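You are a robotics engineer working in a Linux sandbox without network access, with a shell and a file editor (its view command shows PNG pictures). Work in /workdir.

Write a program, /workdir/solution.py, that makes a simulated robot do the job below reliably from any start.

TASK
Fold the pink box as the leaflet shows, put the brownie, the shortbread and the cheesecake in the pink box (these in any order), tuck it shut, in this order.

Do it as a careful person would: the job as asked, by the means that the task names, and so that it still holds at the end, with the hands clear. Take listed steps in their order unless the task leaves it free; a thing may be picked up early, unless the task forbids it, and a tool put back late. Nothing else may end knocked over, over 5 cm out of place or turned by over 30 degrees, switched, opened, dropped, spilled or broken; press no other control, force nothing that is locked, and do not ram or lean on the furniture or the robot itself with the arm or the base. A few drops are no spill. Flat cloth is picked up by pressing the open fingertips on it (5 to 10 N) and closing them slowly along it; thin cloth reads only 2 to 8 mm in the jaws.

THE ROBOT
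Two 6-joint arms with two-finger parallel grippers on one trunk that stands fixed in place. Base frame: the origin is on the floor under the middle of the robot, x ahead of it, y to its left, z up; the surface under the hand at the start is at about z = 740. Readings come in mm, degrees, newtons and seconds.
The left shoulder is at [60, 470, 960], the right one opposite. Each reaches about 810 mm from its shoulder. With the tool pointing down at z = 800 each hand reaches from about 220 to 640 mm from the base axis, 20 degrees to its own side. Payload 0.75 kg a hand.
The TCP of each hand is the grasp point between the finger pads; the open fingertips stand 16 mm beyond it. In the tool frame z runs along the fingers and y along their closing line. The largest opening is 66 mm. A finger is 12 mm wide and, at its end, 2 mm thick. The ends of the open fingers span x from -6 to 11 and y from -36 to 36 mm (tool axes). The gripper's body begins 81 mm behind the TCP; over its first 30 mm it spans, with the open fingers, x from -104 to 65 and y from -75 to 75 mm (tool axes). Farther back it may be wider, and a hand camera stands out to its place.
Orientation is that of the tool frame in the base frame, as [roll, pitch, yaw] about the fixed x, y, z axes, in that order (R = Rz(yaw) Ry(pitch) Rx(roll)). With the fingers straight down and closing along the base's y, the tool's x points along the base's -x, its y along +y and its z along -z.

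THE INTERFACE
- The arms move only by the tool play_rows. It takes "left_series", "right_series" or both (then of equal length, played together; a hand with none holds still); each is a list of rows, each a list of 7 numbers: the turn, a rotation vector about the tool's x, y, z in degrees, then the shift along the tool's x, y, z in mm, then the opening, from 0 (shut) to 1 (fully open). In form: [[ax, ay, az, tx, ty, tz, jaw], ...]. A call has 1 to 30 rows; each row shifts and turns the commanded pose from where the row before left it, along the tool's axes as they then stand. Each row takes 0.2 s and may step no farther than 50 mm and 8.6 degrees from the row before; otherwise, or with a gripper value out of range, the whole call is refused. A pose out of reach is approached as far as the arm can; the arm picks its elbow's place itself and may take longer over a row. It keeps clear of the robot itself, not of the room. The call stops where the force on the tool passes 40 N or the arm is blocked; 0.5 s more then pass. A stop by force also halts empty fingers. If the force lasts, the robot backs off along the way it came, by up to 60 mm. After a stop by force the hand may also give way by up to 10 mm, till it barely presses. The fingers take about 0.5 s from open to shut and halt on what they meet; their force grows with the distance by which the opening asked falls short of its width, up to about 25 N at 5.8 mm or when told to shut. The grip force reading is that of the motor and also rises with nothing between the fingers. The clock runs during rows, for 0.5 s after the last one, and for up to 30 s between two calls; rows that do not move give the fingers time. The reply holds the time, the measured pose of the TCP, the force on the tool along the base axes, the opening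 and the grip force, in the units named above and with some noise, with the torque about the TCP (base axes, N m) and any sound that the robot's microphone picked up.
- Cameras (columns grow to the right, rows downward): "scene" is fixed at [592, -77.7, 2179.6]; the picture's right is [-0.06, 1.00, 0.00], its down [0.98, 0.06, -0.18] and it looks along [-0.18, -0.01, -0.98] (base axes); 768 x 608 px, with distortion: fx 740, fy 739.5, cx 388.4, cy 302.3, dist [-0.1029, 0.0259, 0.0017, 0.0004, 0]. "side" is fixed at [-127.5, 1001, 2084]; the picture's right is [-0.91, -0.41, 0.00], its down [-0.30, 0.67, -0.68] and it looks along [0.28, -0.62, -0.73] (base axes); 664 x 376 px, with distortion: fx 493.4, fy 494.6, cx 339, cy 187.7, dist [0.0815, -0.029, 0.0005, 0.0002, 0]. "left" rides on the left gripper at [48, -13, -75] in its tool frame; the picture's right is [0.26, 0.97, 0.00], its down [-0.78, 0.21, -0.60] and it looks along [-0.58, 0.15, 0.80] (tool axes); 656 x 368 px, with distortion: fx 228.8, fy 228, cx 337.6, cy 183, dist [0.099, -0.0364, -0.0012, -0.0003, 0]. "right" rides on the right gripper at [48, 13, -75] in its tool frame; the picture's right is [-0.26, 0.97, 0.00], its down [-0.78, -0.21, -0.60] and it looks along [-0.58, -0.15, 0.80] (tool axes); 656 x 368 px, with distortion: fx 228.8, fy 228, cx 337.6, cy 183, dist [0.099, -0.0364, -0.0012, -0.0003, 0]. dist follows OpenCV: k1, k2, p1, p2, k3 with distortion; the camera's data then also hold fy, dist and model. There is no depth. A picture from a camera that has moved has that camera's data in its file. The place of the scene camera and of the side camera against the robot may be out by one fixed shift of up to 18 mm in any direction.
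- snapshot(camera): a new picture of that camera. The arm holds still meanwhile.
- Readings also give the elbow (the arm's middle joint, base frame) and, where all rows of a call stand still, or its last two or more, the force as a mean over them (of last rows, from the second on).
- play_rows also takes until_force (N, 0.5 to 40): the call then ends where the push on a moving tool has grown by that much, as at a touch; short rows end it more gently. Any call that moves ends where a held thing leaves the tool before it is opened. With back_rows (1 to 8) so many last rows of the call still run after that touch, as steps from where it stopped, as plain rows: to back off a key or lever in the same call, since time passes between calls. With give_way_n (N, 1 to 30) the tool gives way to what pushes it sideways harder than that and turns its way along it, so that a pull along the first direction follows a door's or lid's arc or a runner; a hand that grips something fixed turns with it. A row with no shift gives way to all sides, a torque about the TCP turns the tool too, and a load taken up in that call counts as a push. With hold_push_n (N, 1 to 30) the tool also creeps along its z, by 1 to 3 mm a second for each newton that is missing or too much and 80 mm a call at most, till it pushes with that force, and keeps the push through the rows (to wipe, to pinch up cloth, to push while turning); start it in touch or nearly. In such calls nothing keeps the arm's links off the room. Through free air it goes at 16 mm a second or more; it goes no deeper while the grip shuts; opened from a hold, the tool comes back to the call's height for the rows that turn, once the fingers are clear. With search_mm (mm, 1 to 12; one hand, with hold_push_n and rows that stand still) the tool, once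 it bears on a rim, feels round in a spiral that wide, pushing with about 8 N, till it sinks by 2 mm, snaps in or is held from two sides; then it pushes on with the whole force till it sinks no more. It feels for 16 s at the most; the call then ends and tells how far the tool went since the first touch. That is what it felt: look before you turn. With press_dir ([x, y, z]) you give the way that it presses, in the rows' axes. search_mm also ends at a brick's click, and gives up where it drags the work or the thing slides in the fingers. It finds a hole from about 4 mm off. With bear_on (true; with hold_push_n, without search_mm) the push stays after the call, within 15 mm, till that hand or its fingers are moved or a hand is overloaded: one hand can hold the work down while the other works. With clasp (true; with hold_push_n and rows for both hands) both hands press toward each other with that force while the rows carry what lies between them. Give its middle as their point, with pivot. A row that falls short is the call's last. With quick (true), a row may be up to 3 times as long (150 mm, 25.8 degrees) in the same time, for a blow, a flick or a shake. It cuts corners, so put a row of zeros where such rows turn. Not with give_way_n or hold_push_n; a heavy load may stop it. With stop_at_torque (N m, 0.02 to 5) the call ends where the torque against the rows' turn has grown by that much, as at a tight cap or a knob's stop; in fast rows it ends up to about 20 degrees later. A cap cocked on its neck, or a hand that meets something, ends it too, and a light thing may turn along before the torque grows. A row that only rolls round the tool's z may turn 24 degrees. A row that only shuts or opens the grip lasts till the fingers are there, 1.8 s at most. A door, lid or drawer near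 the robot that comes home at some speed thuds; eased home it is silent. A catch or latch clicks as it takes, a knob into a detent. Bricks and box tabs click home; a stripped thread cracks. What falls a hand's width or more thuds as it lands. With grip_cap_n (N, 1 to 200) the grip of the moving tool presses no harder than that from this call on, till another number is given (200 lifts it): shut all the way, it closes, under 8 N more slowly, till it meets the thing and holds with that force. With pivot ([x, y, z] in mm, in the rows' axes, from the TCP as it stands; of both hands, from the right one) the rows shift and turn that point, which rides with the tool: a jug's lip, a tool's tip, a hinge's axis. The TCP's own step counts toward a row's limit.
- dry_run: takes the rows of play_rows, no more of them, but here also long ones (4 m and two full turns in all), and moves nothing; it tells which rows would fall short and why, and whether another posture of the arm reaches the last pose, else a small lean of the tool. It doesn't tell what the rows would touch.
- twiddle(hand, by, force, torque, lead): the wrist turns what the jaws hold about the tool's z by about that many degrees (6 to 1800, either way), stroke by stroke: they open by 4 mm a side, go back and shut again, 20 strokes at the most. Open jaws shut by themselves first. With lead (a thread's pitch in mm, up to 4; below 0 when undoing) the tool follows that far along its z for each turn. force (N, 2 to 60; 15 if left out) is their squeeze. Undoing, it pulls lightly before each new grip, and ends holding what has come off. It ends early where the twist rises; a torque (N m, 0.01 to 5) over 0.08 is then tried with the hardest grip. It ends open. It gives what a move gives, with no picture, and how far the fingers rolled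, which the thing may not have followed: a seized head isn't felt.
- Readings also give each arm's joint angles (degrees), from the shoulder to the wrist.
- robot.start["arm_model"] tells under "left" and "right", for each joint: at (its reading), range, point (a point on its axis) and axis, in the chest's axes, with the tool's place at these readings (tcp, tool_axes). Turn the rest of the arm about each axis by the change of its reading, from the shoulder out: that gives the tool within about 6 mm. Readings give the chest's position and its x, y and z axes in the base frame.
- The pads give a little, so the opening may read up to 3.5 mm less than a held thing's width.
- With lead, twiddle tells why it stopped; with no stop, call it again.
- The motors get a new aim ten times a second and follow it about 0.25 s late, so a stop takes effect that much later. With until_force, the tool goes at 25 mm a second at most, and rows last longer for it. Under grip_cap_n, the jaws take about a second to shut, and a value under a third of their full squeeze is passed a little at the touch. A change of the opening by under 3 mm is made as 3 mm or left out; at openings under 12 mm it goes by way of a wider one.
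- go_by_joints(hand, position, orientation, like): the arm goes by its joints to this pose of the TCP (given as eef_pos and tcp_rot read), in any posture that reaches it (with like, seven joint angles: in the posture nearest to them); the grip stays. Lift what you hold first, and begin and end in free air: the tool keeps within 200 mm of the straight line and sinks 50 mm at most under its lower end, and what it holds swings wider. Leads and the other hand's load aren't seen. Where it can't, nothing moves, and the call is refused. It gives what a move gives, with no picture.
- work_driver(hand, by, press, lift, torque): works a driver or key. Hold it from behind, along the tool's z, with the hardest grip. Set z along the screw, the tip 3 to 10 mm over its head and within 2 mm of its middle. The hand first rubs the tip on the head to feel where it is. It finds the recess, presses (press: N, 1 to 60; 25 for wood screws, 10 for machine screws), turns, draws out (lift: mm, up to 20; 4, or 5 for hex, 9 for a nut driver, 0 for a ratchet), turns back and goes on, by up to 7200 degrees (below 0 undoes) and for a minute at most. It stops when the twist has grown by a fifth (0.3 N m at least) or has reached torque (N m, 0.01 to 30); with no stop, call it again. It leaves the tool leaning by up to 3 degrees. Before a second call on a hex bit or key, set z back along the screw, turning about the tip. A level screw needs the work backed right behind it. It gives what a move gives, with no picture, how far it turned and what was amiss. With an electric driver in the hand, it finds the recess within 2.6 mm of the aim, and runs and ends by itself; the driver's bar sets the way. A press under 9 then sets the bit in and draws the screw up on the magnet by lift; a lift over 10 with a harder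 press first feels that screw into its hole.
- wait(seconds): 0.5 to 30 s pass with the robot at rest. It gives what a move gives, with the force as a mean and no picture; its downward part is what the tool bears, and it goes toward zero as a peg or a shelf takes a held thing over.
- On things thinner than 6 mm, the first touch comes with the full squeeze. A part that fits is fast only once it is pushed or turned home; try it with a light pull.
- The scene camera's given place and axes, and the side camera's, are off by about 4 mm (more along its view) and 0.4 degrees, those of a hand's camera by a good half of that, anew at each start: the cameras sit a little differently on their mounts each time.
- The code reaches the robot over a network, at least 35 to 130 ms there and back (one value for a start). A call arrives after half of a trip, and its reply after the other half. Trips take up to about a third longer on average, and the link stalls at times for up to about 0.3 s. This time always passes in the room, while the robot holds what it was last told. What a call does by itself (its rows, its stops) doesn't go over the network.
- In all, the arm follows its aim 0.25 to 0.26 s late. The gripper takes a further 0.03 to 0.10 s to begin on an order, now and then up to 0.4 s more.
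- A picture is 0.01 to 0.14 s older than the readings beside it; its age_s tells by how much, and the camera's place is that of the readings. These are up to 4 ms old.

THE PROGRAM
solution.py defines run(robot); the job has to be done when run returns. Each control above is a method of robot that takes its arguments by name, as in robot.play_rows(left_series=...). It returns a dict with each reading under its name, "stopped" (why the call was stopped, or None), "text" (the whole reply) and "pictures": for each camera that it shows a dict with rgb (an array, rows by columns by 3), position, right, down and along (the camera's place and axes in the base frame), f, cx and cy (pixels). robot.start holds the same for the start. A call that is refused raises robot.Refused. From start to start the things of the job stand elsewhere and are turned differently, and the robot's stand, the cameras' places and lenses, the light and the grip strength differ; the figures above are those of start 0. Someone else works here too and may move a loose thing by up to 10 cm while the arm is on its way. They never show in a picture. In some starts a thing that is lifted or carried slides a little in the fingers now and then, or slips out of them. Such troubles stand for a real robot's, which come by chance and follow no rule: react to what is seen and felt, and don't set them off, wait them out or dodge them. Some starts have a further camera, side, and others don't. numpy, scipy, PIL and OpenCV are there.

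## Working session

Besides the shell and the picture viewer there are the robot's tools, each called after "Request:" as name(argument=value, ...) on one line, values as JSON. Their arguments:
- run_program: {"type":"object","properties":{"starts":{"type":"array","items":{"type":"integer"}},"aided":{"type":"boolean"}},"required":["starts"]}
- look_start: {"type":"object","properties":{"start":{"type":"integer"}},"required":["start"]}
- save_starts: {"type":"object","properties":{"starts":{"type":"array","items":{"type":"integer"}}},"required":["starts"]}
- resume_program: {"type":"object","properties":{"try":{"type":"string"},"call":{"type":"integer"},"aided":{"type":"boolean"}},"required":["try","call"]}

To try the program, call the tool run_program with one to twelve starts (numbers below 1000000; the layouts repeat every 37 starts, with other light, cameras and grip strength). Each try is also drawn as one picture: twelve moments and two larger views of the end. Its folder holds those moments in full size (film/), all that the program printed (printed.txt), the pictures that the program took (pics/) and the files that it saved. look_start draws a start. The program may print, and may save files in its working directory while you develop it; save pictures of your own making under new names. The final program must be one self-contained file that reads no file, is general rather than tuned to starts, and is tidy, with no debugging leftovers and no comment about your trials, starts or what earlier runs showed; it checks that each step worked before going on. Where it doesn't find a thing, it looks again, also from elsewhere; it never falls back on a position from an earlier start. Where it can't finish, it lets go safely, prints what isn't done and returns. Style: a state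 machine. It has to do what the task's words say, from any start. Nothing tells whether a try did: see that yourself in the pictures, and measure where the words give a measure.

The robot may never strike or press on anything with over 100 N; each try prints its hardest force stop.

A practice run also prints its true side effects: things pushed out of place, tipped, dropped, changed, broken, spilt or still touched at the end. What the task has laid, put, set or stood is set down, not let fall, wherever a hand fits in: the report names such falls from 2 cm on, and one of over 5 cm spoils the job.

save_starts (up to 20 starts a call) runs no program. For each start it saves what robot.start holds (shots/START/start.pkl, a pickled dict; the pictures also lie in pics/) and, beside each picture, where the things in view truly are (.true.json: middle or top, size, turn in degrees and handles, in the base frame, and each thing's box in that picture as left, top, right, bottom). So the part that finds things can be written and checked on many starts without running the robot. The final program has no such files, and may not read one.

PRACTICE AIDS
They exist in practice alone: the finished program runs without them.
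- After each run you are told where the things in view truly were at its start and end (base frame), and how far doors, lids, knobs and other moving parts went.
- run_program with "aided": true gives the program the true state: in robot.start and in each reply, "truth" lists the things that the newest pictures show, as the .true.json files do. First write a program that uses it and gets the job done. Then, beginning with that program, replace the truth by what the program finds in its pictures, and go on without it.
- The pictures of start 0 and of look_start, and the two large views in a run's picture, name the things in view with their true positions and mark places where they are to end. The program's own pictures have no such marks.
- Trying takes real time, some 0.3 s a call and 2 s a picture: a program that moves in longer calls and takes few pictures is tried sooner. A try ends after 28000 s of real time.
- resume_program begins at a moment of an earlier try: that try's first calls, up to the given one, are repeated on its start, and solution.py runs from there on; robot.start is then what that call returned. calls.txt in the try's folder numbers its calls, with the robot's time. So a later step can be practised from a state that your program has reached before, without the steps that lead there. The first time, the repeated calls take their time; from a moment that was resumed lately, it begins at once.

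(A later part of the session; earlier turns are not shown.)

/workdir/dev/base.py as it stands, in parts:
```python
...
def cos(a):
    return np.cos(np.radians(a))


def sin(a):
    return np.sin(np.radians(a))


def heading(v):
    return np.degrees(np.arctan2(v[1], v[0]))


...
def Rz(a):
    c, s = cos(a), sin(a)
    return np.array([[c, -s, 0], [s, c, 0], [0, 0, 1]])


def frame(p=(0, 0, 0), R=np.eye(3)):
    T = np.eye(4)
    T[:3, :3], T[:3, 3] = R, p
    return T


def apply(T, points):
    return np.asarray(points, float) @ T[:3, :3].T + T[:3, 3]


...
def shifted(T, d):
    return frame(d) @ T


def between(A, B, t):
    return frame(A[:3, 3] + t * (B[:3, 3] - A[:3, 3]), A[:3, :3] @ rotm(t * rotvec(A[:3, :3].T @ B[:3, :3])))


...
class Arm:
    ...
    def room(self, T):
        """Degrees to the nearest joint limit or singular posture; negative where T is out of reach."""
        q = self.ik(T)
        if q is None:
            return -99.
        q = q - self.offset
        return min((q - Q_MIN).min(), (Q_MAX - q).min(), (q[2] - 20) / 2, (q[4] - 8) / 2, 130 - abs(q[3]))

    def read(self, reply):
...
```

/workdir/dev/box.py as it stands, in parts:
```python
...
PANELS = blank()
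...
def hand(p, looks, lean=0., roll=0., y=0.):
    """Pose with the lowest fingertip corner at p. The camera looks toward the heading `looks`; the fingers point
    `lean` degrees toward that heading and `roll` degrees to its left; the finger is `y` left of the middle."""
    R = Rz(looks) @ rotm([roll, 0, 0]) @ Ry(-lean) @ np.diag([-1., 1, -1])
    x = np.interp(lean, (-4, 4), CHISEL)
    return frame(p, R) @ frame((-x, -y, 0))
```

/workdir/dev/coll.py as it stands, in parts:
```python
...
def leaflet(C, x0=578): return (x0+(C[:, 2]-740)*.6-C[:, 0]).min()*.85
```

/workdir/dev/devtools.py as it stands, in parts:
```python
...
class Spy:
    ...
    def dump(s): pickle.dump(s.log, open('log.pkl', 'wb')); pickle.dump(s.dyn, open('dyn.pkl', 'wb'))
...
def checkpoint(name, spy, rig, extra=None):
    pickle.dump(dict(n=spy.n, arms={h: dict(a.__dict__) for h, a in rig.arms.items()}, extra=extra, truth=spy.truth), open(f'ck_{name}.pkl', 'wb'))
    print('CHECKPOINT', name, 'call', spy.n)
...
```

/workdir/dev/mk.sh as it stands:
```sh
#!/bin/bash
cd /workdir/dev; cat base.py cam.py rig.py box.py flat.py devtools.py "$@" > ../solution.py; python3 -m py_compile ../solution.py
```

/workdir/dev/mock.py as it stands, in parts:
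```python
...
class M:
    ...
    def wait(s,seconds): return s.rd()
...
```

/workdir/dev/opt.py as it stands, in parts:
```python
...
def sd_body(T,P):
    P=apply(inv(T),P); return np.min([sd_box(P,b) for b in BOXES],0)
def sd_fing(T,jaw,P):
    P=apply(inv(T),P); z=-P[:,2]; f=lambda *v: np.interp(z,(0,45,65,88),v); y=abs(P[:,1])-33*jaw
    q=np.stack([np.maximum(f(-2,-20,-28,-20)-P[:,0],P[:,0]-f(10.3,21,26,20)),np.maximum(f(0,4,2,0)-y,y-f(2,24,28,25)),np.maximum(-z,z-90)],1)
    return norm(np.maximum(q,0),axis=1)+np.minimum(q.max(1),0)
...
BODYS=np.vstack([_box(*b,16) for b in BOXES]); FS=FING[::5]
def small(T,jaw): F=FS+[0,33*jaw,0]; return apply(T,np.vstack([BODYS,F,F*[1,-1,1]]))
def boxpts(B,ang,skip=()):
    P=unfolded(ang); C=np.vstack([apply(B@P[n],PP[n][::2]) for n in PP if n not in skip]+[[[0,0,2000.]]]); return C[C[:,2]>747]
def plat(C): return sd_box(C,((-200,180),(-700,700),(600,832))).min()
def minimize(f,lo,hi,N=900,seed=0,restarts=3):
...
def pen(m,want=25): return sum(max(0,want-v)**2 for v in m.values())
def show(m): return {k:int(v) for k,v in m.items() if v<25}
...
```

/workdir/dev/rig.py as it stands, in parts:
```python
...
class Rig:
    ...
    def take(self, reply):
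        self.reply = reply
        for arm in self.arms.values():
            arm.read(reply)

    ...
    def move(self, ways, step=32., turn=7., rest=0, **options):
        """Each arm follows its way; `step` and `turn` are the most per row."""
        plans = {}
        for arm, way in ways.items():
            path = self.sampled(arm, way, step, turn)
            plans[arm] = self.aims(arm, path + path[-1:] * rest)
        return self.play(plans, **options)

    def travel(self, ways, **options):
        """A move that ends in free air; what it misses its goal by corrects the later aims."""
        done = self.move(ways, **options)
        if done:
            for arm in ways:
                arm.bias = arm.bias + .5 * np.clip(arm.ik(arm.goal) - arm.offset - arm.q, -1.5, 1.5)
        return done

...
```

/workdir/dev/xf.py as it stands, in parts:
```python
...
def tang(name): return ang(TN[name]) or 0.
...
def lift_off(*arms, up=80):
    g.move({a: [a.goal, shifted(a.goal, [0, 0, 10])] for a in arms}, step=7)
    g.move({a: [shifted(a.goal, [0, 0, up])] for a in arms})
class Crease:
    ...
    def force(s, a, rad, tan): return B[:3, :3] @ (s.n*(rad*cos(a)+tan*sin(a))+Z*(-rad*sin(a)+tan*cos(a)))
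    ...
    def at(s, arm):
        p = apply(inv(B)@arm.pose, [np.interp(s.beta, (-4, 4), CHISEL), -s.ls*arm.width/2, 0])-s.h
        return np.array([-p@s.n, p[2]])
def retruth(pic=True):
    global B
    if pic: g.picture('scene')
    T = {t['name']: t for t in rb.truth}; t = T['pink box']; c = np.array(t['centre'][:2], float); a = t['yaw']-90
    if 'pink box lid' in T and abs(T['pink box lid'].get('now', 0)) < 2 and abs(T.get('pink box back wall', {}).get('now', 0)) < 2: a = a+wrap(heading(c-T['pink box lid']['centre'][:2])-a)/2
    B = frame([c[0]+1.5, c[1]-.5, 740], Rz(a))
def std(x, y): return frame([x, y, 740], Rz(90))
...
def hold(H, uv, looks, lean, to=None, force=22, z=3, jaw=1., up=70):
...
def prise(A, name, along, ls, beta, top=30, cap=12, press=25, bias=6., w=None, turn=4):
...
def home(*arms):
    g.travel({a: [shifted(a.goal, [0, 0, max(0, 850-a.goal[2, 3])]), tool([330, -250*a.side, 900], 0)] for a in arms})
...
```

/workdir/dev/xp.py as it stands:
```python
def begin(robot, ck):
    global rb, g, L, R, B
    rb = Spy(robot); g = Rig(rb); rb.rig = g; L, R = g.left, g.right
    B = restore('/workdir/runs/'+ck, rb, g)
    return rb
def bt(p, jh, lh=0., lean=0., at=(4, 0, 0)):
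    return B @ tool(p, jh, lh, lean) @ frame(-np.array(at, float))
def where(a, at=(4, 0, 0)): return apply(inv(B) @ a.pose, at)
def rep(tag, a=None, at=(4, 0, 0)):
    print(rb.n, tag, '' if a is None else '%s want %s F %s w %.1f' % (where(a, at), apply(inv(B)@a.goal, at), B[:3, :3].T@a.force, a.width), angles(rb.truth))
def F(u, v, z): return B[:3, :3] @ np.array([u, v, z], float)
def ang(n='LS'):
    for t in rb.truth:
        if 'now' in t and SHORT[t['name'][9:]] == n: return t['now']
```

```bash
cd /workdir; cat dev/devtools.py dev/flat.py dev/mock.py dev/e3.py dev/opt.py dev/s3.py dev/coll.py; cat runs/033_start23/printed.txt
```

```text
import pickle, os, time, sys
np.set_printoptions(precision=1, suppress=True, linewidth=220)
SHORT = {'back wall': 'BW', 'front wall': 'FW', 'wall top': 'WT', 'inner wall': 'IW', 'left side': 'LS', 'right side': 'RS', 'left back ear': 'lb', 'left front ear': 'lf', 'right back ear': 'rb', 'right front ear': 'rf', 'lid': 'LID', 'lid flap': 'FL', 'left lid wing': 'LW', 'right lid wing': 'RW'}
class Spy:
    """Counts calls, keeps the newest truth, logs pictures."""
    def __init__(s, robot):
        s._r = robot; s.start = robot.start; s.Refused = robot.Refused; s.n = 0; s.truth = robot.start.get('truth'); s.log = []; s.rig = None; s.dyn = []
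    def __getattr__(s, name):
        f = getattr(s._r, name)
        def call(**kw):
            r = f(**kw); s.n += 1
            if r.get('truth'): s.truth = r['truth']
            extra = [l for l in r['text'].split('\n') if l and not l.startswith(('time_s', 'left_', 'right_', 'chest', 'left joints allow', 'right joints allow', 'taken', 'stops so far'))]
            if extra: print('   !!', s.n, [e[:200] for e in extra])
            if name == 'snapshot' and s.rig is not None:
                s.log.append(dict(n=s.n, cam=kw['camera'], pic=r['pictures'][kw['camera']], truth=s.truth, arms={h: dict(q=a.q.copy(), pose=a.pose, mount=a.mount, offset=a.offset.copy(), width=a.width) for h, a in s.rig.arms.items()}))
            if s.rig is not None and name != 'snapshot':
                s.dyn.append(dict(n=s.n, t=r['time_s'], truth=s.truth, arms={h: dict(aim=a.aim, goal=a.goal, lead=a.lead, bias=a.bias, push=a.push, offset=a.offset, pos=r[h+'_eef_pos'], rot=r[h+'_tcp_rot'], F=r[h+'_force'], M=r[h+'_ft_torque'], w=r[h+'_grip_width']) for h, a in s.rig.arms.items()}))
            return r
        return call
    def dump(s): pickle.dump(s.log, open('log.pkl', 'wb')); pickle.dump(s.dyn, open('dyn.pkl', 'wb'))
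def true_box(truth):
    T = {t['name']: t for t in truth}
    P = np.array([T[n][k] for n in ('pink box back wall', 'pink box front wall') for k in ('pivot',) if n in T] + [T['pink box']['centre']])[:, :2]
    a = T['pink box']['yaw']-90
    if len(P) == 3: a = (a + a + wrap(heading(P[1]-P[0])-a))/2
    return frame([*T['pink box']['centre'][:2], 740], Rz(a))
def angles(truth):
    if not truth: return ''
    A = {SHORT[t['name'][9:]]: t['now'] for t in truth if 'now' in t}
    return ' '.join('%s=%.0f' % (k, A[k]) for k in SHORT.values() if k in A and abs(A[k]) > .5) + ' | ' + ' '.join('%s y%d t%s' % ([int(v) for v in t['centre']], t['yaw'], t['tilt']) for t in truth if t['name'] == 'pink box')
def checkpoint(name, spy, rig, extra=None):
    pickle.dump(dict(n=spy.n, arms={h: dict(a.__dict__) for h, a in rig.arms.items()}, extra=extra, truth=spy.truth), open(f'ck_{name}.pkl', 'wb'))
    print('CHECKPOINT', name, 'call', spy.n)
def restore(path, spy, rig):
    d = pickle.load(open(path, 'rb')); spy.n = d['n']
    for h, a in rig.arms.items(): a.__dict__.update(d['arms'][h])
    return d['extra']


TABLE = 740.
HALF = [(203.3, 0), (203.3, 32.5), (206.3, 34.5), (206.3, 66), (203.3, 68), (203.3, 86), (154.4, 88.5), (147.7, 88.5), (147.7, 92), (96.6, 92), (96.6, 94.5), (152.5, 94.5), (152.5, 131), (133, 141), (93.2, 141), (93.2, 142.7), (-93.2, 142.7), (-93.2, 141), (-132, 141), (-152, 131), (-152, 94.5), (-96.6, 94.5), (-96.6, 92), (-147.7, 92), (-147.7, 87.2), (-155, 87.2), (-156, 95), (-162, 105), (-178, 118), (-202, 130.5), (-308, 130.5), (-325, 87.2), (-331, 87.2), (-331, 83), (-374.5, 70.5)]
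OUT = np.array(HALF + [(u, -v) for u, v in HALF[:0:-1]])
SLOTS = [np.array([(88, s*33), (91.8, s*33), (91.8, s*68), (88, s*68)])[::-s] for s in (1, -1)]
def samples(polys, ds=3):
    P = []; N = []
    for poly in polys:
        for a, b in zip(poly, np.roll(poly, -1, 0)):
            L = np.linalg.norm(b-a)
            if L < 6: continue
            t = (b-a)/L
            for s in np.linspace(2, L-2, max(2, int(L/ds))): P.append(a+t*s); N.append([t[1], -t[0]])
    return np.array(P), np.array(N)
def flat_fit(cam, T, radii=(30, 20, 12, 6, 4, 3, 3), dbg=None):
    f = cv2.GaussianBlur(cam['rgb'].astype(np.float32), (0, 0), 0.7)+2; bg = f[..., 2]/f[..., 1]; rg = f[..., 0]/f[..., 1]
    blue = f[..., 2]; H, W = blue.shape
    pink = ((bg > 0.85) & (rg > 1.13) & (blue > 50)).astype(np.float32)
    wood = ((bg < 0.72) & (rg > 1.2) & (f[..., 0] > 45)).astype(np.float32)
    P2, N2 = samples([OUT]+SLOTS); app = apply
    for rad in radii:
        c = inv(T)[:3, 3]
        z = np.where(((c[:2]-P2)*N2).sum(1) > 0, 0.3, 2.9)
        P = np.c_[P2, z]; N = np.c_[N2, 0*z]; Tn = np.c_[-N2[:, 1], N2[:, 0], 0*z]
        Pc = app(T, P); uv = project(cam, Pc)
        t = project(cam, app(T, P+Tn*.5))-uv; n = np.c_[t[:, 1], -t[:, 0]]; n /= np.linalg.norm(n, axis=1)[:, None]+1e-9
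        n *= np.sign(((project(cam, app(T, P+N*.5))-uv)*n).sum(1))[:, None]
        ok = (Pc[:, 2] > 20) & (np.hypot(Pc[:, 0], Pc[:, 1]) < 1.6*Pc[:, 2]) & (uv[:, 0] > 4) & (uv[:, 0] < W-5) & (uv[:, 1] > 4) & (uv[:, 1] < H-5)
        P, uv, n = P[ok], uv[ok], n[ok]
        if len(P) < 20: return T, 0, 9, None
        s = np.arange(-rad-3, rad+3.1, .5)
        G = (uv[:, None]+s[None, :, None]*n[:, None]).astype(np.float32)
        smp = lambda im: cv2.remap(im, G[..., 0], G[..., 1], cv2.INTER_LINEAR, borderMode=cv2.BORDER_CONSTANT)
        pk, wd, bl = smp(pink), smp(wood), smp(blue)
        sc = (bl[:, 5:-7]-bl[:, 7:-5])*(pk[:, :-12] > .5)*((wd[:, 12:] > .5) | (wd[:, 9:-3] > .5))
        sc = sc*(1-0.3*np.abs(s[6:-6])/rad)
        k = sc.argmax(1); i = np.arange(len(k)); good = (sc[i, k] > 8) & (k > 0) & (k < sc.shape[1]-1)
        gr = bl[:, 5:-7]-bl[:, 7:-5]; kk = np.clip(k, 1, sc.shape[1]-2)
        a, b, c = gr[i, kk-1], gr[i, kk], gr[i, kk+1]
        off = s[6:-6][k]+.5*np.clip(.5*(a-c)/np.minimum(a-2*b+c, -1e-3), -1, 1)
        P, n, tgt = P[good], n[good], (uv+off[:, None]*n)[good]
        if len(P) < 20: return T, 0, 9, None
        for it in range(4):
            res = lambda T: ((project(cam, app(T, P))-tgt)*n).sum(1)
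            r0 = res(T)
            J = np.stack([(res(twist(e*.01)@T)-r0)/.01 for e in np.eye(6)], 1)
            w = 1/(1+(r0/max(.6, rad/4))**2)
            Hs = J.T@(J*w[:, None])
            T = twist(np.linalg.solve(Hs+np.diag([.02]*3+[.05]*3)*(rad*rad/4), -J.T@(w*r0)))@T
    r0 = res(T)
    return T, int((abs(r0) < 1).sum()), float(np.median(abs(r0))), Hs
def calibrate(rig, views, B0):
    """views: (arm, q, box->camera, information)"""
    arms = list(rig.arms.values())
    prior = np.r_[np.tile(np.r_[1, .6, .6, 2, 2, 2.5, 2, 2, 2, .3, .3, .3], 2), 30, 30, 1., 5]
    W = [np.linalg.cholesky(inv(inv(H+1e-6*np.eye(6))*.7**2+np.diag([.4]*3+[.08]*3)**2)).T for _, _, _, H in views]
    def box(x): return frame(B0[:3, 3]+x[24:27], Rz(x[27])@B0[:3, :3])
    def errs(x):
        out = []
        for arm, q, T, _ in views:
            y = x[12*arms.index(arm):][:12]
            out.append(untwist(inv(arm.fk(q+y[:6])@arm.given_mount@twist(y[6:]))@box(x)@inv(T)))
        return out
    x = least_squares(lambda x: np.r_[np.concatenate([w@e for w, e in zip(W, errs(x*prior))]), x], np.zeros(28), loss='soft_l1', f_scale=2).x*prior
    for i, arm in enumerate(arms):
        q = arm.ik(arm.goal)-arm.offset
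        arm.offset = x[12*i:12*i+6]; arm.mount = arm.given_mount@twist(x[12*i+6:12*i+12]); arm.goal = arm.fk(q+arm.offset)
        print(arm.name, 'offset', arm.offset.round(2).tolist(), 'mount', x[12*i+6:12*i+12].round(2).tolist())
    return box(x)
"""Kinematic stand-in: runs solution.py with arms that follow exactly, to catch unreachable poses and slips of the pen."""
import sys,pickle,runpy,io,contextlib,os,re
import numpy as np
from scipy.spatial.transform import Rotation as Ro
src=open('/workdir/solution.py').read(); ck=re.findall(r"begin\(robot, '([^']*)'",src)
S=re.findall(r'start(\d+)',ck[-1])[0]; st=pickle.load(open(f'/workdir/shots/{S}/start.pkl','rb'))
import json
truth=pickle.load(open('/workdir/runs/'+ck[-1],'rb')).get('truth') or json.load(open(f'/workdir/shots/{S}/pics/000_scene.true.json'))['things']
class M:
    Refused=RuntimeError
    def __init__(s):
        s.T={}; s.w={}; s.t=0
        d=pickle.load(open('/workdir/runs/'+ck[-1],'rb'))
        for h in ('left','right'):
            T=d['arms'][h]['aim'].copy(); T[:3,3]-=16*T[:3,2]; s.T[h]=T; s.w[h]=d['arms'][h]['jaw']*66
        s.start=dict(st); s.start.update(s.rd())
    def rd(s):
        r=dict(stopped=None,text='',time_s=s.t,truth=truth,pictures=st['pictures'])
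        for h in s.T: r.update({h+'_eef_pos':s.T[h][:3,3].tolist(),h+'_tcp_rot':Ro.from_matrix(s.T[h][:3,:3]).as_euler('xyz',degrees=True).tolist(),h+'_grip_width':s.w[h],h+'_force':[0,0,0],h+'_ft_torque':[0,0,0],h+'_joint angles':[0]*7,h+'_gripper_force':0})
        return r
    def play_rows(s,**k):
        for h in s.T:
            for r in k.get(h+'_series',[]):
                D=np.eye(4); D[:3,:3]=Ro.from_rotvec(np.radians(r[:3])).as_matrix(); D[:3,3]=r[3:6]; s.T[h]=s.T[h]@D; s.w[h]=66*r[6]
        return s.rd()
    def snapshot(s,camera): return s.rd()
    def wait(s,seconds): return s.rd()
os.chdir('/tmp'); f=io.StringIO()
try:
    with contextlib.redirect_stdout(f): runpy.run_path('/workdir/solution.py')['run'](M())
    print('mock ok')
finally:
    out=f.getvalue().split('\n'); print('\n'.join(l for l in out if '-v' in sys.argv or 'reach' in l or l.startswith('#')))
def run(robot):
    robot = Spy(robot); g = Rig(robot); robot.rig = g; L, R = g.left, g.right
    B = true_box(robot.truth); c = B[:3, 3]
    views = []
    for arm, other in ((R, L), (L, R)):
        g.move({other: [(tool([330, 330*-other.side, 960], 0), 1.)]})
        out = heading(c-arm.shoulder)
        for yaw, lh, lean, r, z in ((-70, 180, 10, 0, 130), (0, 180, 30, 0, 150), (70, 180, 10, 0, 130), (70, 0, 25, 40, 60), (0, 0, 25, 20, 70), (-70, 0, 25, 40, 60), (-20, 90, 25, -30, 70), (20, -90, 25, -30, 70)):
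            T = tool(c+Rz(out)@[r-30, 0, z], out+yaw, out+lh, lean)
            while arm.room(T) < 4: T = shifted(T, Rz(out)@[-10, 0, 0])
            g.travel({arm: [T]})
            e0 = (arm.goal-arm.pose)[:3, 3]; eq = arm.ik(arm.goal)-arm.q
            pic = g.picture(arm.name)
            Tc, n, m, H = flat_fit(pic, inv(arm.pose@arm.mount)@B)
            print(n, round(m, 2), end='; ')
            if n > 100 and m < .3: views.append((arm, arm.q, Tc, H))
        g.move({arm: [shifted(arm.goal, [0, 0, 80])]})
    B = calibrate(g, views, B); print(B[:3, 3], heading(B[:, 0]))
    g.travel({L: [(tool([330, 250, 900], 0), 0.)], R: [(tool([330, -250, 900], 0), 0.)]})
    checkpoint('cal', robot, g, B)
    robot.dump()
for f in ('base','box','coll'): exec(open(f'/workdir/dev/{f}.py').read())
L,R=Arm('left'),Arm('right')
# signed distance to the gripper as boxes (tool frame, origin at the fingertips)
BOXES=[((-30,35),(-80,80),(-118,-90)),((35,65),(-30,30),(-115,-84)),((-104,-30),(-25,25),(-150,-100)),((-35,35),(-35,35),(-250,-116))]
def sd_box(P,b):
    b=np.array(b,float); q=abs(P-b.mean(1))-(b[:,1]-b[:,0])/2
    return norm(np.maximum(q,0),axis=1)+np.minimum(q.max(1),0)
def sd_body(T,P):
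    P=apply(inv(T),P); return np.min([sd_box(P,b) for b in BOXES],0)
def sd_fing(T,jaw,P):
    P=apply(inv(T),P); z=-P[:,2]; f=lambda *v: np.interp(z,(0,45,65,88),v); y=abs(P[:,1])-33*jaw
    q=np.stack([np.maximum(f(-2,-20,-28,-20)-P[:,0],P[:,0]-f(10.3,21,26,20)),np.maximum(f(0,4,2,0)-y,y-f(2,24,28,25)),np.maximum(-z,z-90)],1)
    return norm(np.maximum(q,0),axis=1)+np.minimum(q.max(1),0)
def sd(T,jaw,P): return np.minimum(sd_body(T,P),sd_fing(T,jaw,P))
BODYS=np.vstack([_box(*b,16) for b in BOXES]); FS=FING[::5]
def small(T,jaw): F=FS+[0,33*jaw,0]; return apply(T,np.vstack([BODYS,F,F*[1,-1,1]]))
def boxpts(B,ang,skip=()):
    P=unfolded(ang); C=np.vstack([apply(B@P[n],PP[n][::2]) for n in PP if n not in skip]+[[[0,0,2000.]]]); return C[C[:,2]>747]
def plat(C): return sd_box(C,((-200,180),(-700,700),(600,832))).min()
def minimize(f,lo,hi,N=900,seed=0,restarts=3):
    rng=np.random.default_rng(seed); lo,hi=np.array(lo,float),np.array(hi,float); out=[]
    for r in range(restarts):
        bx,bs=None,1e18
        for i in range(N//restarts):
            t=i/(N/restarts)
            x=(rng.uniform(lo,hi) if t<.25 else np.clip(bx+(hi-lo)*rng.normal(size=len(lo))*(rng.random(len(lo))<.6)*.2*(1.08-t),lo,hi)).round()
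            s,m=f(x)
            if s<bs: bs,bx,bm=s,x,m
        out.append((bs,bx,bm))
    return min(out,key=lambda o:o[0])
def pen(m,want=25): return sum(max(0,want-v)**2 for v in m.values())
def show(m): return {k:int(v) for k,v in m.items() if v<25}
def holder(B,H,u,v,yaw,lean,z=3):
    hl=round(heading((apply(B,[u,v,0])-H.shoulder)@B[:3,:3])+yaw); return B@hand([u,v,z],hl,lean),hl
def both(B,H,TH,F,steps,skipF=(),hjaw=1.):
    """steps: (pose, jaw, angles)"""
    m={'roomH':min(H.room(TH),H.room(shifted(TH,[0,0,50])))*3,'roomF':min(F.room(T) for T,_,_ in steps)*3}
    if min(m.values())<0: return m
    CH=small(TH,hjaw); m['Htab']=apply(TH,BODYS)[:,2].min()-740; m['Hplat']=plat(CH); m['edge']=apply(TH,[[10,33*hjaw,0],[10,-33*hjaw,0]])[:,0].min()-305
    for T,j,A in steps:
        C=small(T,j); P=boxpts(B,A); P2=boxpts(B,A,skipF)
        for k,v in (('hh',sd(TH,hjaw,C).min()),('plat',plat(C)),('leaf',leaflet(C)+8),('Hbox',sd(TH,hjaw,P).min()+8),('Fbox',min(sd_body(T,P).min(),sd_fing(T,j,P2).min()+5)+8),('Ftab',apply(T,BODYS)[:,2].min()-740)): m[k]=min(m.get(k,99),v)
    return m
exec(open('/workdir/dev/opt.py').read())
import sys
def fold_steps(B,name,s,ls,beta,top,roll,ang,je):
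    p=PANELS[name]; n=-p.out; w=((p.outline-p.pivot[:2])@p.out[:2]).max(); e=np.array([abs(n[1]),abs(n[0]),0]); h=p.pivot+s*e
    return [(B@hand(h-n*r*cos(a)+Z*r*sin(a),heading(n)-90*ls,beta,roll*ls,-ls*33*je),je,{**ang,name:max(a,12)}) for a,r in ((0,w+6),(40,w-8),(90,.75*w),(top,.75*w))]
def search(name,F,H,ang,srange,hu,hv,top,xr,yr,tol=45,roll=10,je=.45):
    k=0 if PANELS[name].out[0]==0 else 1
    for ls in (1,-1):
        def f(x):
            B=frame([x[6],x[7],740],Rz(90)); TH,hl=holder(B,H,*x[2:6])
            m=both(B,H,TH,F,fold_steps(B,name,x[0],ls,x[1],top,roll,ang,je),(name,)); off=abs(x[0]-x[2+k])
            return pen(m)+(3000 if len(m)<3 else 0)+.3*max(0,off-tol)**2+.3*off+.02*x[1]**2+.3*(x[7]-yr[0]),(m,hl)
        s,x,(m,hl)=minimize(f,[srange[0],-30,hu[0],hv[0],-60,0,xr[0],yr[0]],[srange[1],35,hu[1],hv[1],60,43,xr[1],yr[1]],1500)
        print(name,F.name,'ls',ls,'cost %.0f'%s,'s,beta',x[:2],'hold',x[2:4],hl,x[5],'box',x[6:],show(m),flush=True)
if __name__=='__main__':
  if sys.argv[1]=='a':
    search('far side',R,L,{'near side':10},(-80,80),(-140,140),(-40,80),135,(360,430),(-70,-30))
    for F,H in ((R,L),(L,R)): search('near side',F,H,{'far side':81},(-80,80),(-140,140),(-60,40),135,(380,450),(-70,-30))
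  else:
    tray={'far side':88,'near side':88,'front':90,'rim':90,'inner':90,**{n:85 for n in PANELS if 'ear' in n}}
    search('far wing',R,L,tray,(-300,-205),(-300,-165),(-40,70),160,(350,430),(0,110))
    for F,H in ((R,L),(L,R)): search('near wing',F,H,{**tray,'far wing':95},(-300,-205),(-300,-165),(-60,40),160,(380,460),(0,110))
    search('flap',R,L,{**tray,'far wing':95,'near wing':95},(-55,55),(-280,-195),(-45,45),165,(360,440),(0,110))
from scipy.spatial import cKDTree
def _box(x, y, z, d=7):
    ax = [np.linspace(a, b, max(2, int((b-a)/d)+2)) for a, b in (x, y, z)]
    G = np.stack(np.meshgrid(*ax, indexing='ij'), -1); m = np.zeros(G.shape[:3], bool)
    m[[0, -1]] = m[:, [0, -1]] = m[:, :, [0, -1]] = True
    return G[m]
BODY = np.vstack([_box((-30, 35), (-80, 80), (-118, -90)), _box((35, 65), (-30, 30), (-115, -84)), _box((-104, -30), (-25, 25), (-150, -100)), _box((-35, 35), (-35, 35), (-250, -116), 10)])
def _finger():
    P = []
    for z in np.arange(0, 89, 5.):
        f = lambda *v: np.interp(z, (0, 45, 65, 88), v)
        P.append(_box((f(-2, -20, -28, -20), f(10.3, 21, 26, 20)), (f(0, 4, 2, 0), f(2, 24, 28, 25)), (-z, -z)))
    return np.unique(np.vstack(P), axis=0)
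FING = _finger()
def fingers(jaw): F = FING+[0, 33*jaw, 0]; return np.vstack([F, F*[1, -1, 1]])
def cloud(T, jaw): return apply(T, np.vstack([BODY, fingers(jaw)]))
def _pp():
    out = {}
    for n, p in PANELS.items():
        lo, hi = p.outline.min(0), p.outline.max(0)
        G = np.stack(np.meshgrid(*[np.linspace(a, b, int((b-a)/6)+2) for a, b in zip(lo, hi)]), -1).reshape(-1, 2)
        G = G[[cv2.pointPolygonTest(p.outline.astype(np.float32), tuple(map(float, q)), True) > -.5 for q in G]]
        out[n] = np.c_[G, np.full(len(G), 1.5)]
    return out
PP = _pp()
def box_cloud(B, ang, skip=()):
    P = unfolded(ang); C = np.vstack([apply(B@P[n], PP[n]) for n in PP if n not in skip]+[[[0, 0, 2000.]]])
    return C[C[:, 2] > 746]
def gap(A, Bc): return cKDTree(A).query(Bc, distance_upper_bound=60)[0].min().clip(0, 60)
def platform(C): return np.hypot(np.maximum(C[:, 0]-180, 0), np.maximum(C[:, 2]-832, 0)).min()
def leaflet(C, x0=578): return (x0+(C[:, 2]-740)*.6-C[:, 0]).min()*.85
far side prise w 57.9 55.5 9.7 ang 36.4 F [ 3.2 -9.6 22.3]
43 prised  LS=14 | [386, -62, 741] y177 t0
  drag left [-3.8  5.3 -0.9]  [369, -57, 741] y179 t0 [367.2 -55.1]
  drag left [-4.1  4.3 -0.9]  [369, -57, 741] y179 t0 [366.3 -54.9]
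  drag left [ 2.3 -2.7  0.7]  [363, -62, 741] y180 t0 [359.3 -61.2]
51 held  LS=14 | [363, -62, 741] y180 t0
 in [45.7  3.8] 0.0; [29.   5.8] 4.4; [15.5 15.5] 7.4; [-0.4 33.8] 7.4; [-39.9  15.5] 7.4;  held 7.4
59 rest  LS=7 | [362, -61, 741] y180 t0
  drag left [ 2.1 -3.4  0.2]  [412, -65, 741] y177 t0 [421.6 -61.1]
72 dragged   | [412, -65, 741] y177 t0
near side prise w 49.9 49.0 9.5 ang 30.9 F [-1.4  7.2 18.4]
77 prised  LS=8 RS=10 | [420, -64, 741] y177 t0
  drag left [ 2.8 -2.3  0.6]  [432, -62, 741] y178 t0 [437.7 -61.8]
83 held  LS=8 RS=10 | [433, -61, 741] y178 t0
 in [48.7  1.6] 10.1; [47.1  4.5] 13.4; [39.9 15. ] 26.1; [26.6 28.9] 44.5; [-8.5 20.4] 90.4;  held 93.6
91 rest  BW=-1 LS=10 RS=54 | [444, -58, 742] y178 t0
96 end  RS=54 | [442, -59, 742] y178 t0
CHECKPOINT a call 96
```

View /workdir/start0/pics/000_scene.png

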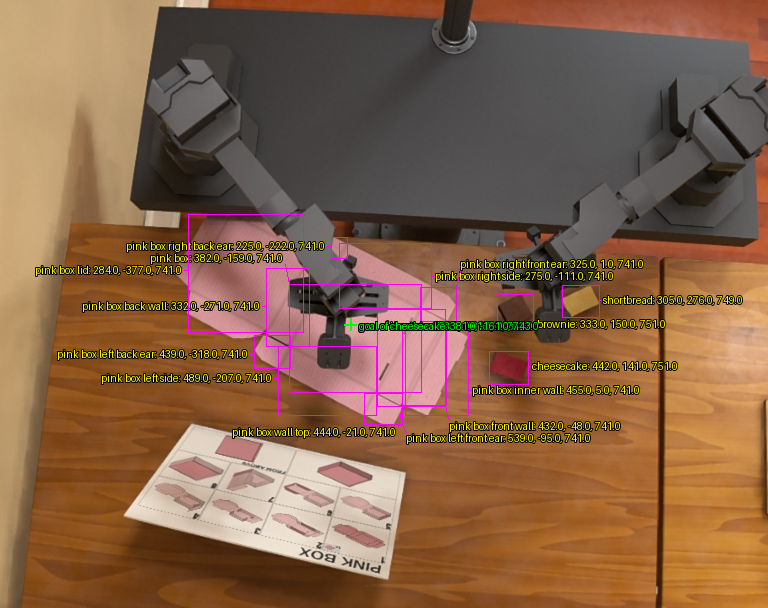

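View /workdir/runs/033_start23/film.png

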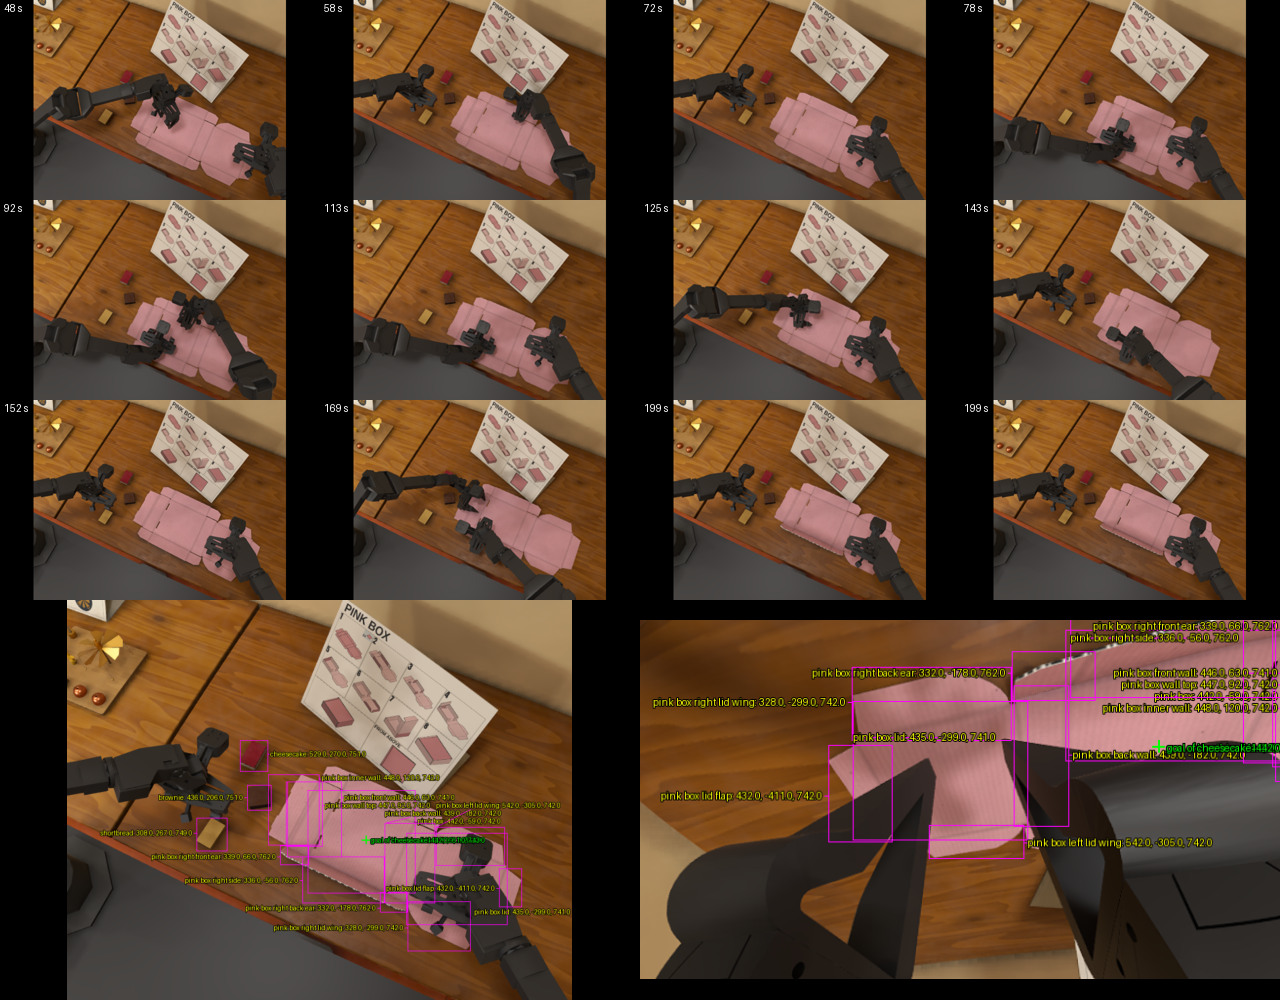

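```bash
cd /workdir; cat > dev/s5.py <<'EOF'
exec(open('/workdir/dev/opt.py').read())
import sys
def steps(B,name,s,ls,beta,rho,top,ang):
    p=PANELS[name]; n=-p.out; w=((p.outline-p.pivot[:2])@p.out[:2]).max(); e=np.array([abs(n[1]),abs(n[0]),0]); h=p.pivot+s*e
    out=[(B@hand(h-n*(w+14),heading(n)-90*ls,beta,rho*ls,-ls*22),.67,{**ang,name:14}),(B@hand(h-n*(w+14)+Z*50,heading(n)-90*ls,beta,rho*ls,-ls*22),.67,{**ang,name:14})]
    r=w-20
    return out+[(B@hand(h-n*r*cos(a)+Z*r*sin(a),heading(n)-90*ls,beta,(90-a)*ls),.05,{**ang,name:a}) for a in (90-rho,90,top-20,top)]
def margins(B,F,st,skip):
    m={'room':min(F.room(T) for T,_,_ in st)*3}
    if m['room']<0: return m
    for T,j,A in st:
        C=small(T,j); P=boxpts(B,A); P2=boxpts(B,A,skip)
        for k,v in (('plat',plat(C)),('leaf',leaflet(C)+8),('Fbox',min(sd_body(T,P).min(),sd_fing(T,j,P2).min()+5)+8),('Ftab',apply(T,BODYS)[:,2].min()-740+12)): m[k]=min(m.get(k,99),v)
    return m
def search(name,F,ang,srange,top,xr,yr,rho):
    for ls in (1,-1):
        def f(x):
            B=frame([x[2],x[3],740],Rz(90)); m=margins(B,F,steps(B,name,x[0],ls,x[1],rho,top,ang),(name,))
            return pen(m)+(3000 if len(m)<3 else 0)+.02*x[1]**2+.05*abs(x[0]-np.mean(srange))+.1*abs(x[3]+60),m
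        s,x,m=minimize(f,[srange[0],-35,xr[0],yr[0]],[srange[1],35,xr[1],yr[1]],600)
        print(name,F.name,'rho',rho,'ls',ls,'cost %.0f'%s,'s,beta',x[:2],'box',x[2:],show(m),flush=True)
if __name__=='__main__':
  for rho in (15,30):
   if sys.argv[1]=='a':
    search('far side',R,{},(-70,70),135,(340,430),(-120,-30),rho)
    for F in (R,L): search('near side',F,{'far side':81},(-70,70),135,(380,440),(-120,-30),rho)
   else:
    tray={'far side':88,'near side':88,'front':90,'rim':90,'inner':90,**{n:85 for n in PANELS if 'ear' in n}}
    search('far wing',R,tray,(-295,-215),135,(340,440),(-100,100),rho)
    search('near wing',R,{**tray,'far wing':95},(-295,-215),135,(380,460),(-100,100),rho)
    search('flap',R,{**tray,'far wing':95,'near wing':95},(-40,40),135,(360,460),(-100,100),rho)
EOF
python3 dev/s5.py a > /tmp/a.txt & python3 dev/s5.py b > /tmp/b.txt; wait; cat /tmp/a.txt /tmp/b.txt
```

```text
far side right rho 15 ls 1 cost 4 s,beta [-68.   5.] box [340. -60.] {'room': 24}
far side right rho 15 ls -1 cost 5 s,beta [-28.  -9.] box [340. -78.] {}
near side right rho 15 ls 1 cost 59 s,beta [-34.  -9.] box [440. -80.] {'room': 21, 'plat': 18}
near side right rho 15 ls -1 cost 45 s,beta [-70.   0.] box [440. -88.] {'plat': 18}
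near side left rho 15 ls 1 cost 394 s,beta [70. 22.] box [439. -30.] {'room': 7, 'plat': 17, 'Fbox': 22}
near side left rho 15 ls -1 cost 386 s,beta [ 69. -20.] box [435. -30.] {'room': 10, 'plat': 13, 'Fbox': 20}
far side right rho 30 ls 1 cost 296 s,beta [-50.  12.] box [ 340. -120.] {'room': 8, 'leaf': 21}
far side right rho 30 ls -1 cost 556 s,beta [-70. -18.] box [340. -56.] {'room': 2, 'leaf': 21, 'Fbox': 20}
near side right rho 30 ls 1 cost 963 s,beta [-67.  -0.] box [440. -86.] {'plat': -5}
near side right rho 30 ls -1 cost 964 s,beta [-42.   0.] box [ 440. -116.] {'plat': -5}
near side left rho 30 ls 1 cost 1448 s,beta [70. 23.] box [440. -30.] {'room': 8, 'plat': -9, 'Fbox': 21}
near side left rho 30 ls -1 cost 1378 s,beta [ 68. -22.] box [440. -30.] {'room': 10, 'plat': -8, 'Fbox': 20}
far wing right rho 15 ls 1 cost 1 s,beta [-249.   -7.] box [371. -60.] {}
far wing right rho 15 ls -1 cost 3 s,beta [-219.    5.] box [375. -57.] {}
near wing right rho 15 ls 1 cost 19 s,beta [-253.    0.] box [447.  44.] {'room': 24, 'Fbox': 22}
near wing right rho 15 ls -1 cost 17 s,beta [-216.   -1.] box [436. -11.] {'room': 24, 'Fbox': 21}
flap right rho 15 ls 1 cost 0 s,beta [ 0. -0.] box [394. -60.] {}
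flap right rho 15 ls -1 cost 0 s,beta [ 0. -0.] box [397. -60.] {}
far wing right rho 30 ls 1 cost 1 s,beta [-255.   -8.] box [340. -60.] {}
far wing right rho 30 ls -1 cost 71 s,beta [-293.   -4.] box [350.  83.] {'room': 17, 'leaf': 23}
near wing right rho 30 ls 1 cost 16 s,beta [-215.    0.] box [459.  -7.] {'room': 24, 'Fbox': 22}
near wing right rho 30 ls -1 cost 17 s,beta [-216.   -3.] box [460. -55.] {'room': 24, 'Fbox': 21}
flap right rho 30 ls 1 cost 0 s,beta [ 0. -0.] box [394. -60.] {}
flap right rho 30 ls -1 cost 0 s,beta [ 1. -0.] box [376. -60.] {}
```

```bash
cd /workdir; cat >> dev/xf.py <<'EOF'
def scoop(A, name, along, ls, beta, rho=15, top=135, a0=14., wait=10, deep=22, span=44, log=True):
    c = Crease(name, along, ls, beta); w = c.w; phi = 90-rho
    def O(d, z, g_): return (B @ hand(c.h-c.n*d+Z*z, c.looks, beta, rho*ls, -ls*g_/2), g_/66)
    def G(a, r, dz=0.): return B @ hand(c.h-c.n*r*cos(a)+Z*(1.5+r*sin(a)+dz), c.looks, beta, (90-a)*ls)
    e = w*sin(a0); d0 = w*cos(a0)-e/np.tan(np.radians(phi))
    say = lambda t: print(t, c.at(A), 'w', A.width, 'f', g.reply[A.name+'_gripper_force'], 'a', tang(name), end='; ')
    g.travel({A: [O(w+14, 70, span), O(w+14, 12, span)]})
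    g.move({A: [O(w+14, 1, span), O(w+12, .5, span)+((0, 0, -1.5),), O(d0-5, .5, span)+(c.force(0, 1.5, -1.5),)]}, step=4); say('in')
    g.move({A: [O(d0-5-(span-g_)*.1, .5, g_) for g_ in np.arange(span-4, 19, -4)]}, step=10, grip_cap_n=200); say('half')
    r = w-e/sin(phi); P0 = g.arms[A.name].goal
    g.move({A: [(between(P0, G(phi, r), t), max(0, 20*(1-1.5*t))/66) for t in np.arange(.125, 1.01, .125)]}, step=10, rest=2); say('shut')
    g.move({A: [G(a, r) for a in np.arange(phi, 90, 5)]+[G(90, r)]}, step=10); say('up')
    if deep:
        g.move({A: [(G(90, r), 7/66), G(90, r), G(90, w-deep), (G(90, w-deep), 0)]}, step=4, rest=3); r = w-deep; say('deep')
    g.move({A: [G(a, r) for a in np.arange(95, top+1, 5)]}, step=10); say('top')
    g.take(rb.wait(seconds=wait)); say('held')
    rest = .62*top-4
    g.move({A: [G(a, r) for a in np.arange(top-7, rest, -7)]+[G(rest, r), (G(rest, r), .3), G(rest, r), G(rest, w+15), shifted(G(rest, w+15), [0, 0, 30])]}, step=14); rep('rest')
EOF
cat > dev/f4.py <<'EOF'
def run(robot):
    global B
    begin(robot, '022_start23/ck_cal.pkl')
    retruth()
    prise(R, 'far side', -50, 1, 14); home(R); retruth()
    checkpoint('p', rb, g, B)
    scoop(R, 'far side', -60, 1, 12); home(R); retruth()
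    rep('end')
    checkpoint('a', rb, g, B); rb.dump()
EOF
dev/mk.sh xp.py xf.py f4.py && python3 dev/mock.py
```

```text
Traceback (most recent call last):
  File "/workdir/dev/mock.py", line 30, in <module>
    with contextlib.redirect_stdout(f): runpy.run_path('/workdir/solution.py')['run'](M())
                                        ~~~~~~~~~~~~~~~~~~~~~~~~~~~~~~~~~~~~~~~~~~~~~^^^^^
  File "/workdir/solution.py", line 614, in run
    scoop(R, 'far side', -60, 1, 12); home(R); retruth()
    ~~~~~^^^^^^^^^^^^^^^^^^^^^^^^^^^
  File "/workdir/solution.py", line 596, in scoop
    g.travel({A: [O(w+14, 70, span), O(w+14, 12, span)]})
    ~~~~~~~~^^^^^^^^^^^^^^^^^^^^^^^^^^^^^^^^^^^^^^^^^^^^^
  File "/workdir/solution.py", line 296, in travel
    done = self.move(ways, **options)
  File "/workdir/solution.py", line 291, in move
    plans[arm] = self.aims(arm, path + path[-1:] * rest)
                 ~~~~~~~~~^^^^^^^^^^^^^^^^^^^^^^^^^^^^^^
  File "/workdir/solution.py", line 240, in aims
    raise Trouble('the %s arm cannot reach %s' % (arm.name, np.round(T[:3, 3])))
<run_path>.Trouble: the right arm cannot reach [ 531. -118.  818.]
```

```bash
cd /workdir; cat > dev/f4.py <<'EOF'
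def run(robot):
    global B
    begin(robot, '022_start23/ck_cal.pkl')
    retruth()
    hold(R, (-70, -10), -45, 8, std(338, -70), force=9); lift_off(R); home(R); retruth(); rep('dragged')
    prise(R, 'far side', -50, 1, 14); home(R); retruth()
    checkpoint('p', rb, g, B)
    scoop(R, 'far side', -60, 1, 10); home(R); retruth()
    rep('end')
    checkpoint('a', rb, g, B); rb.dump()
EOF
dev/mk.sh xp.py xf.py f4.py; sed -i 's/^    if pic: g.picture(.scene.)$/    if pic: g.picture("scene")\n    if type(rb._r).__name__ == "M" and "B" in globals() and rb.n > 38: return/' dev/xf.py; dev/mk.sh xp.py xf.py f4.py && python3 dev/mock.py
```

```text
mock ok
```

Request:
resume_program(try="022_start23", call=37, aided=true)

```text
start 23: the program ran to its end; ended at 119 s after 27 calls; force stops 0; side effects: none; picture: runs/034_start23/film.png
truly, at the start (base frame, mm): pink box middle [396.0, -62.0, 741.0], turned 178.0 degrees; brownie middle [436.0, 206.0, 751.0], turned -148.0 degrees; pink box inside top [396.0, -64.0, 743.0], turned 178.0 degrees; shortbread middle [308.0, 267.0, 749.0], turned -5.0 degrees; cheesecake middle [529.0, 270.0, 751.0], turned 179.0 degrees; pink box right side middle [279.0, -57.0, 741.0], turned to 0.0 degrees (shut 90.0, open 0.0); pink box front wall middle [401.0, 60.0, 741.0], turned to -0.0 degrees (shut 90.0, open 0.0); pink box back wall middle [391.0, -184.0, 741.0], turned to -0.0 degrees (shut 90.0, open 0.0); pink box right front ear middle [284.0, 65.0, 741.0], turned to -0.0 degrees (shut 90.0, open 0.0); pink box right back ear middle [274.0, -179.0, 741.0], turned to 0.0 degrees (shut 90.0, open 0.0); pink box wall top middle [402.0, 89.0, 741.0], turned to -0.0 degrees (shut 90.0, open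 0.0); pink box left side middle [513.0, -67.0, 741.0], turned to 0.0 degrees (shut 90.0, open 0.0); pink box inner wall middle [404.0, 117.0, 741.0], turned to 0.0 degrees (shut 90.0, open 0.0); pink box left front ear middle [518.0, 55.0, 741.0], turned to -0.0 degrees (shut 90.0, open 0.0); pink box left back ear middle [508.0, -189.0, 741.0], turned to 0.0 degrees (shut 90.0, open 0.0); pink box lid middle [386.0, -301.0, 741.0], turned to 0.0 degrees (shut 90.0, open 0.0)
truly, at the end (base frame, mm): pink box middle [297.0, -73.0, 741.0], turned -179.0 degrees; brownie middle [436.0, 206.0, 751.0], turned -148.0 degrees; pink box inside top [297.0, -75.0, 743.0], turned -179.0 degrees; shortbread middle [308.0, 267.0, 749.0], turned -5.0 degrees; cheesecake middle [529.0, 270.0, 751.0], turned 179.0 degrees; pink box back wall middle [300.0, -195.0, 741.0], turned to -0.0 degrees (shut 90.0, open 0.0); pink box lid middle [303.0, -312.0, 741.0], turned to 0.0 degrees (shut 90.0, open 0.0); pink box left back ear middle [415.0, -192.0, 752.0], turned to 0.2 degrees (shut 90.0, open 0.0); pink box left lid wing middle [410.0, -313.0, 742.0], turned to 0.1 degrees (shut 90.0, open 0.0); pink box right lid wing middle [196.0, -318.0, 742.0], turned to 0.4 degrees (shut 90.0, open 0.0); pink box inner wall middle [293.0, 107.0, 742.0], turned to 0.0 degrees (shut 90.0, open 0.0); pink box right back ear middle [183.0, -197.0, 742.0], turned to 0.2 degrees (shut 90.0, open 0.0); pink box lid flap middle [306.0, -424.0, 742.0], turned to 0.0 degrees (shut 90.0, open 0.0); pink box wall top middle [293.0, 78.0, 742.0], turned to -0.0 degrees (shut 90.0, open 0.0); pink box left side middle [412.0, -70.0, 752.0], turned to 24.9 degrees (shut 90.0, open 0.0); pink box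 front wall middle [294.0, 49.0, 742.0], turned to 0.0 degrees (shut 90.0, open 0.0)
truly, parts that move: pink box right side turns from 90 (shut) to 0 (open) degrees: 0 at the start, 0 to 0.6 on the way, 0.6 at the end; pink box front wall turns from 90 (shut) to 0 (open) degrees: -0 at the start, -0 to 0.2 on the way, 0 at the end; pink box back wall turns from 90 (shut) to 0 (open) degrees: -0 at the start, -0 to 0.2 on the way, -0 at the end; pink box right front ear turns from 90 (shut) to 0 (open) degrees: -0 at the start, -0 to -0 on the way, -0 at the end; pink box right back ear turns from 90 (shut) to 0 (open) degrees: 0 at the start, 0 to 0.2 on the way, 0.2 at the end; pink box wall top turns from 90 (shut) to 0 (open) degrees: -0 at the start, -0 to -0 on the way, -0 at the end; pink box left side turns from 90 (shut) to 0 (open) degrees: 0 at the start, 0 to 56.3 on the way, 24.9 at the end; pink box inner wall turns from 90 (shut) to 0 (open) degrees: 0 at the start, 0 to 0 on the way, 0 at the end
  drag left [ 1.1 -0.2  0.4]  [350, -68, 741] y179 t0 [337.8 -71.1]
46 dragged   | [350, -68, 741] y179 t0
far side prise w 57.4 46.2 0.0 ang 8.8 F [ 1.8 -6.1 20.1]
51 prised  LS=9 | [340, -69, 742] y180 t0
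CHECKPOINT p call 53
in [46.4  1.7] w 43.2 f 0.7 a 8.8; half [38.6  2.3] w 21.1 f 4.9 a 8.6; shut [12.4 36.8] w 6.2 f 31.9 a 37.8; up [ 2.3 40.9] w 5.9 f 31.9 a 56.3; deep [-1.2 31.7] w 0.0 f 25.1 a 24.9; top [-23.   24.9] w 0.0 f 24.8 a 24.9; held [-23.6  23.4] w 0.0 f 24.8 a 24.9; 62 rest  LS=25 RS=1 | [297, -73, 741] y-179 t0
64 end  LS=25 | [297, -73, 741] y-179 t0
CHECKPOINT a call 64
```

```bash
cd /workdir; python3 - <<'EOF'
s=open('dev/xf.py').read()
s=s[:s.index('def scoop(')]
s+='''def scoop(A, name, along, ls, beta, a0, rho=15, top=135, wait=10, span=44, lag=0., deep=24):
    c = Crease(name, along, ls, beta); w = c.w; phi = 90-rho
    def O(d, z, g_): return (B @ hand(c.h-c.n*d+Z*z, c.looks, beta, rho*ls, -ls*g_/2), g_/66)
    e = w*sin(a0); depth = min(deep, e/sin(phi)); z0 = e-depth*sin(phi)+.5; d0 = w*cos(a0)-depth*cos(phi)+1.5*sin(a0)
    def G(a, dz=0.):
        b = a-lag
        return B @ hand(c.h-c.n*(w*cos(b)-depth*cos(a))+Z*(1.5+w*sin(b)-depth*sin(a)+dz), c.looks, beta, (90-a)*ls)
    say = lambda t: print(t, c.at(A), 'w', A.width, 'a', tang(name), end='; ')
    dn = (0, 0, -1.5*(z0 < 1)); out = w*cos(a0)+12
    g.travel({A: [O(out, 70, span), O(out, 12+z0, span)]})
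    g.move({A: [O(out, z0+.5, span), O(out-2, z0, span)+(dn,), O(d0-4, z0, span)+(dn,)]}, step=4); say('in')
    g.move({A: [O(d0-4, z0, g_) for g_ in np.arange(span-4, 19, -4)]}, step=10, grip_cap_n=200); say('half')
    P0 = A.goal
    g.move({A: [(between(P0, G(phi), t), max(0, 20*(1-1.5*t))/66) for t in np.arange(.125, 1.01, .125)]}, step=10, rest=2); say('shut')
    for lo, hi in ((phi, 95), (95, 115), (115, top+1)):
        g.move({A: [G(a) for a in np.arange(lo, hi, 5)]}, step=10); say('%d' % hi)
    g.take(rb.wait(seconds=wait)); say('held')
    rest = .62*(top-lag)-4+lag
    g.move({A: [G(a) for a in np.arange(top-7, rest, -7)]+[G(rest), (G(rest), .4), G(rest), G(rest, 40), G(rest, 70)]}, step=14); rep('rest')
'''
open('dev/xf.py','w').write(s)
EOF
sed -i 's/ and rb.n > 38: return/: return/' dev/xf.py
cat > dev/f4.py <<'EOF'
def run(robot):
    global B
    begin(robot, '034_start23/ck_p.pkl')
    retruth()
    scoop(R, 'far side', -60, 1, 10, 8.8, lag=30, wait=3); home(R); retruth(); rep('one')
    scoop(R, 'far side', -60, 1, 10, tang('far side') or 50, rho=5, top=140); home(R); retruth()
    rep('end')
    checkpoint('a', rb, g, B); rb.dump()
EOF
dev/mk.sh xp.py xf.py f4.py && python3 dev/mock.py
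```

```text
mock ok
```

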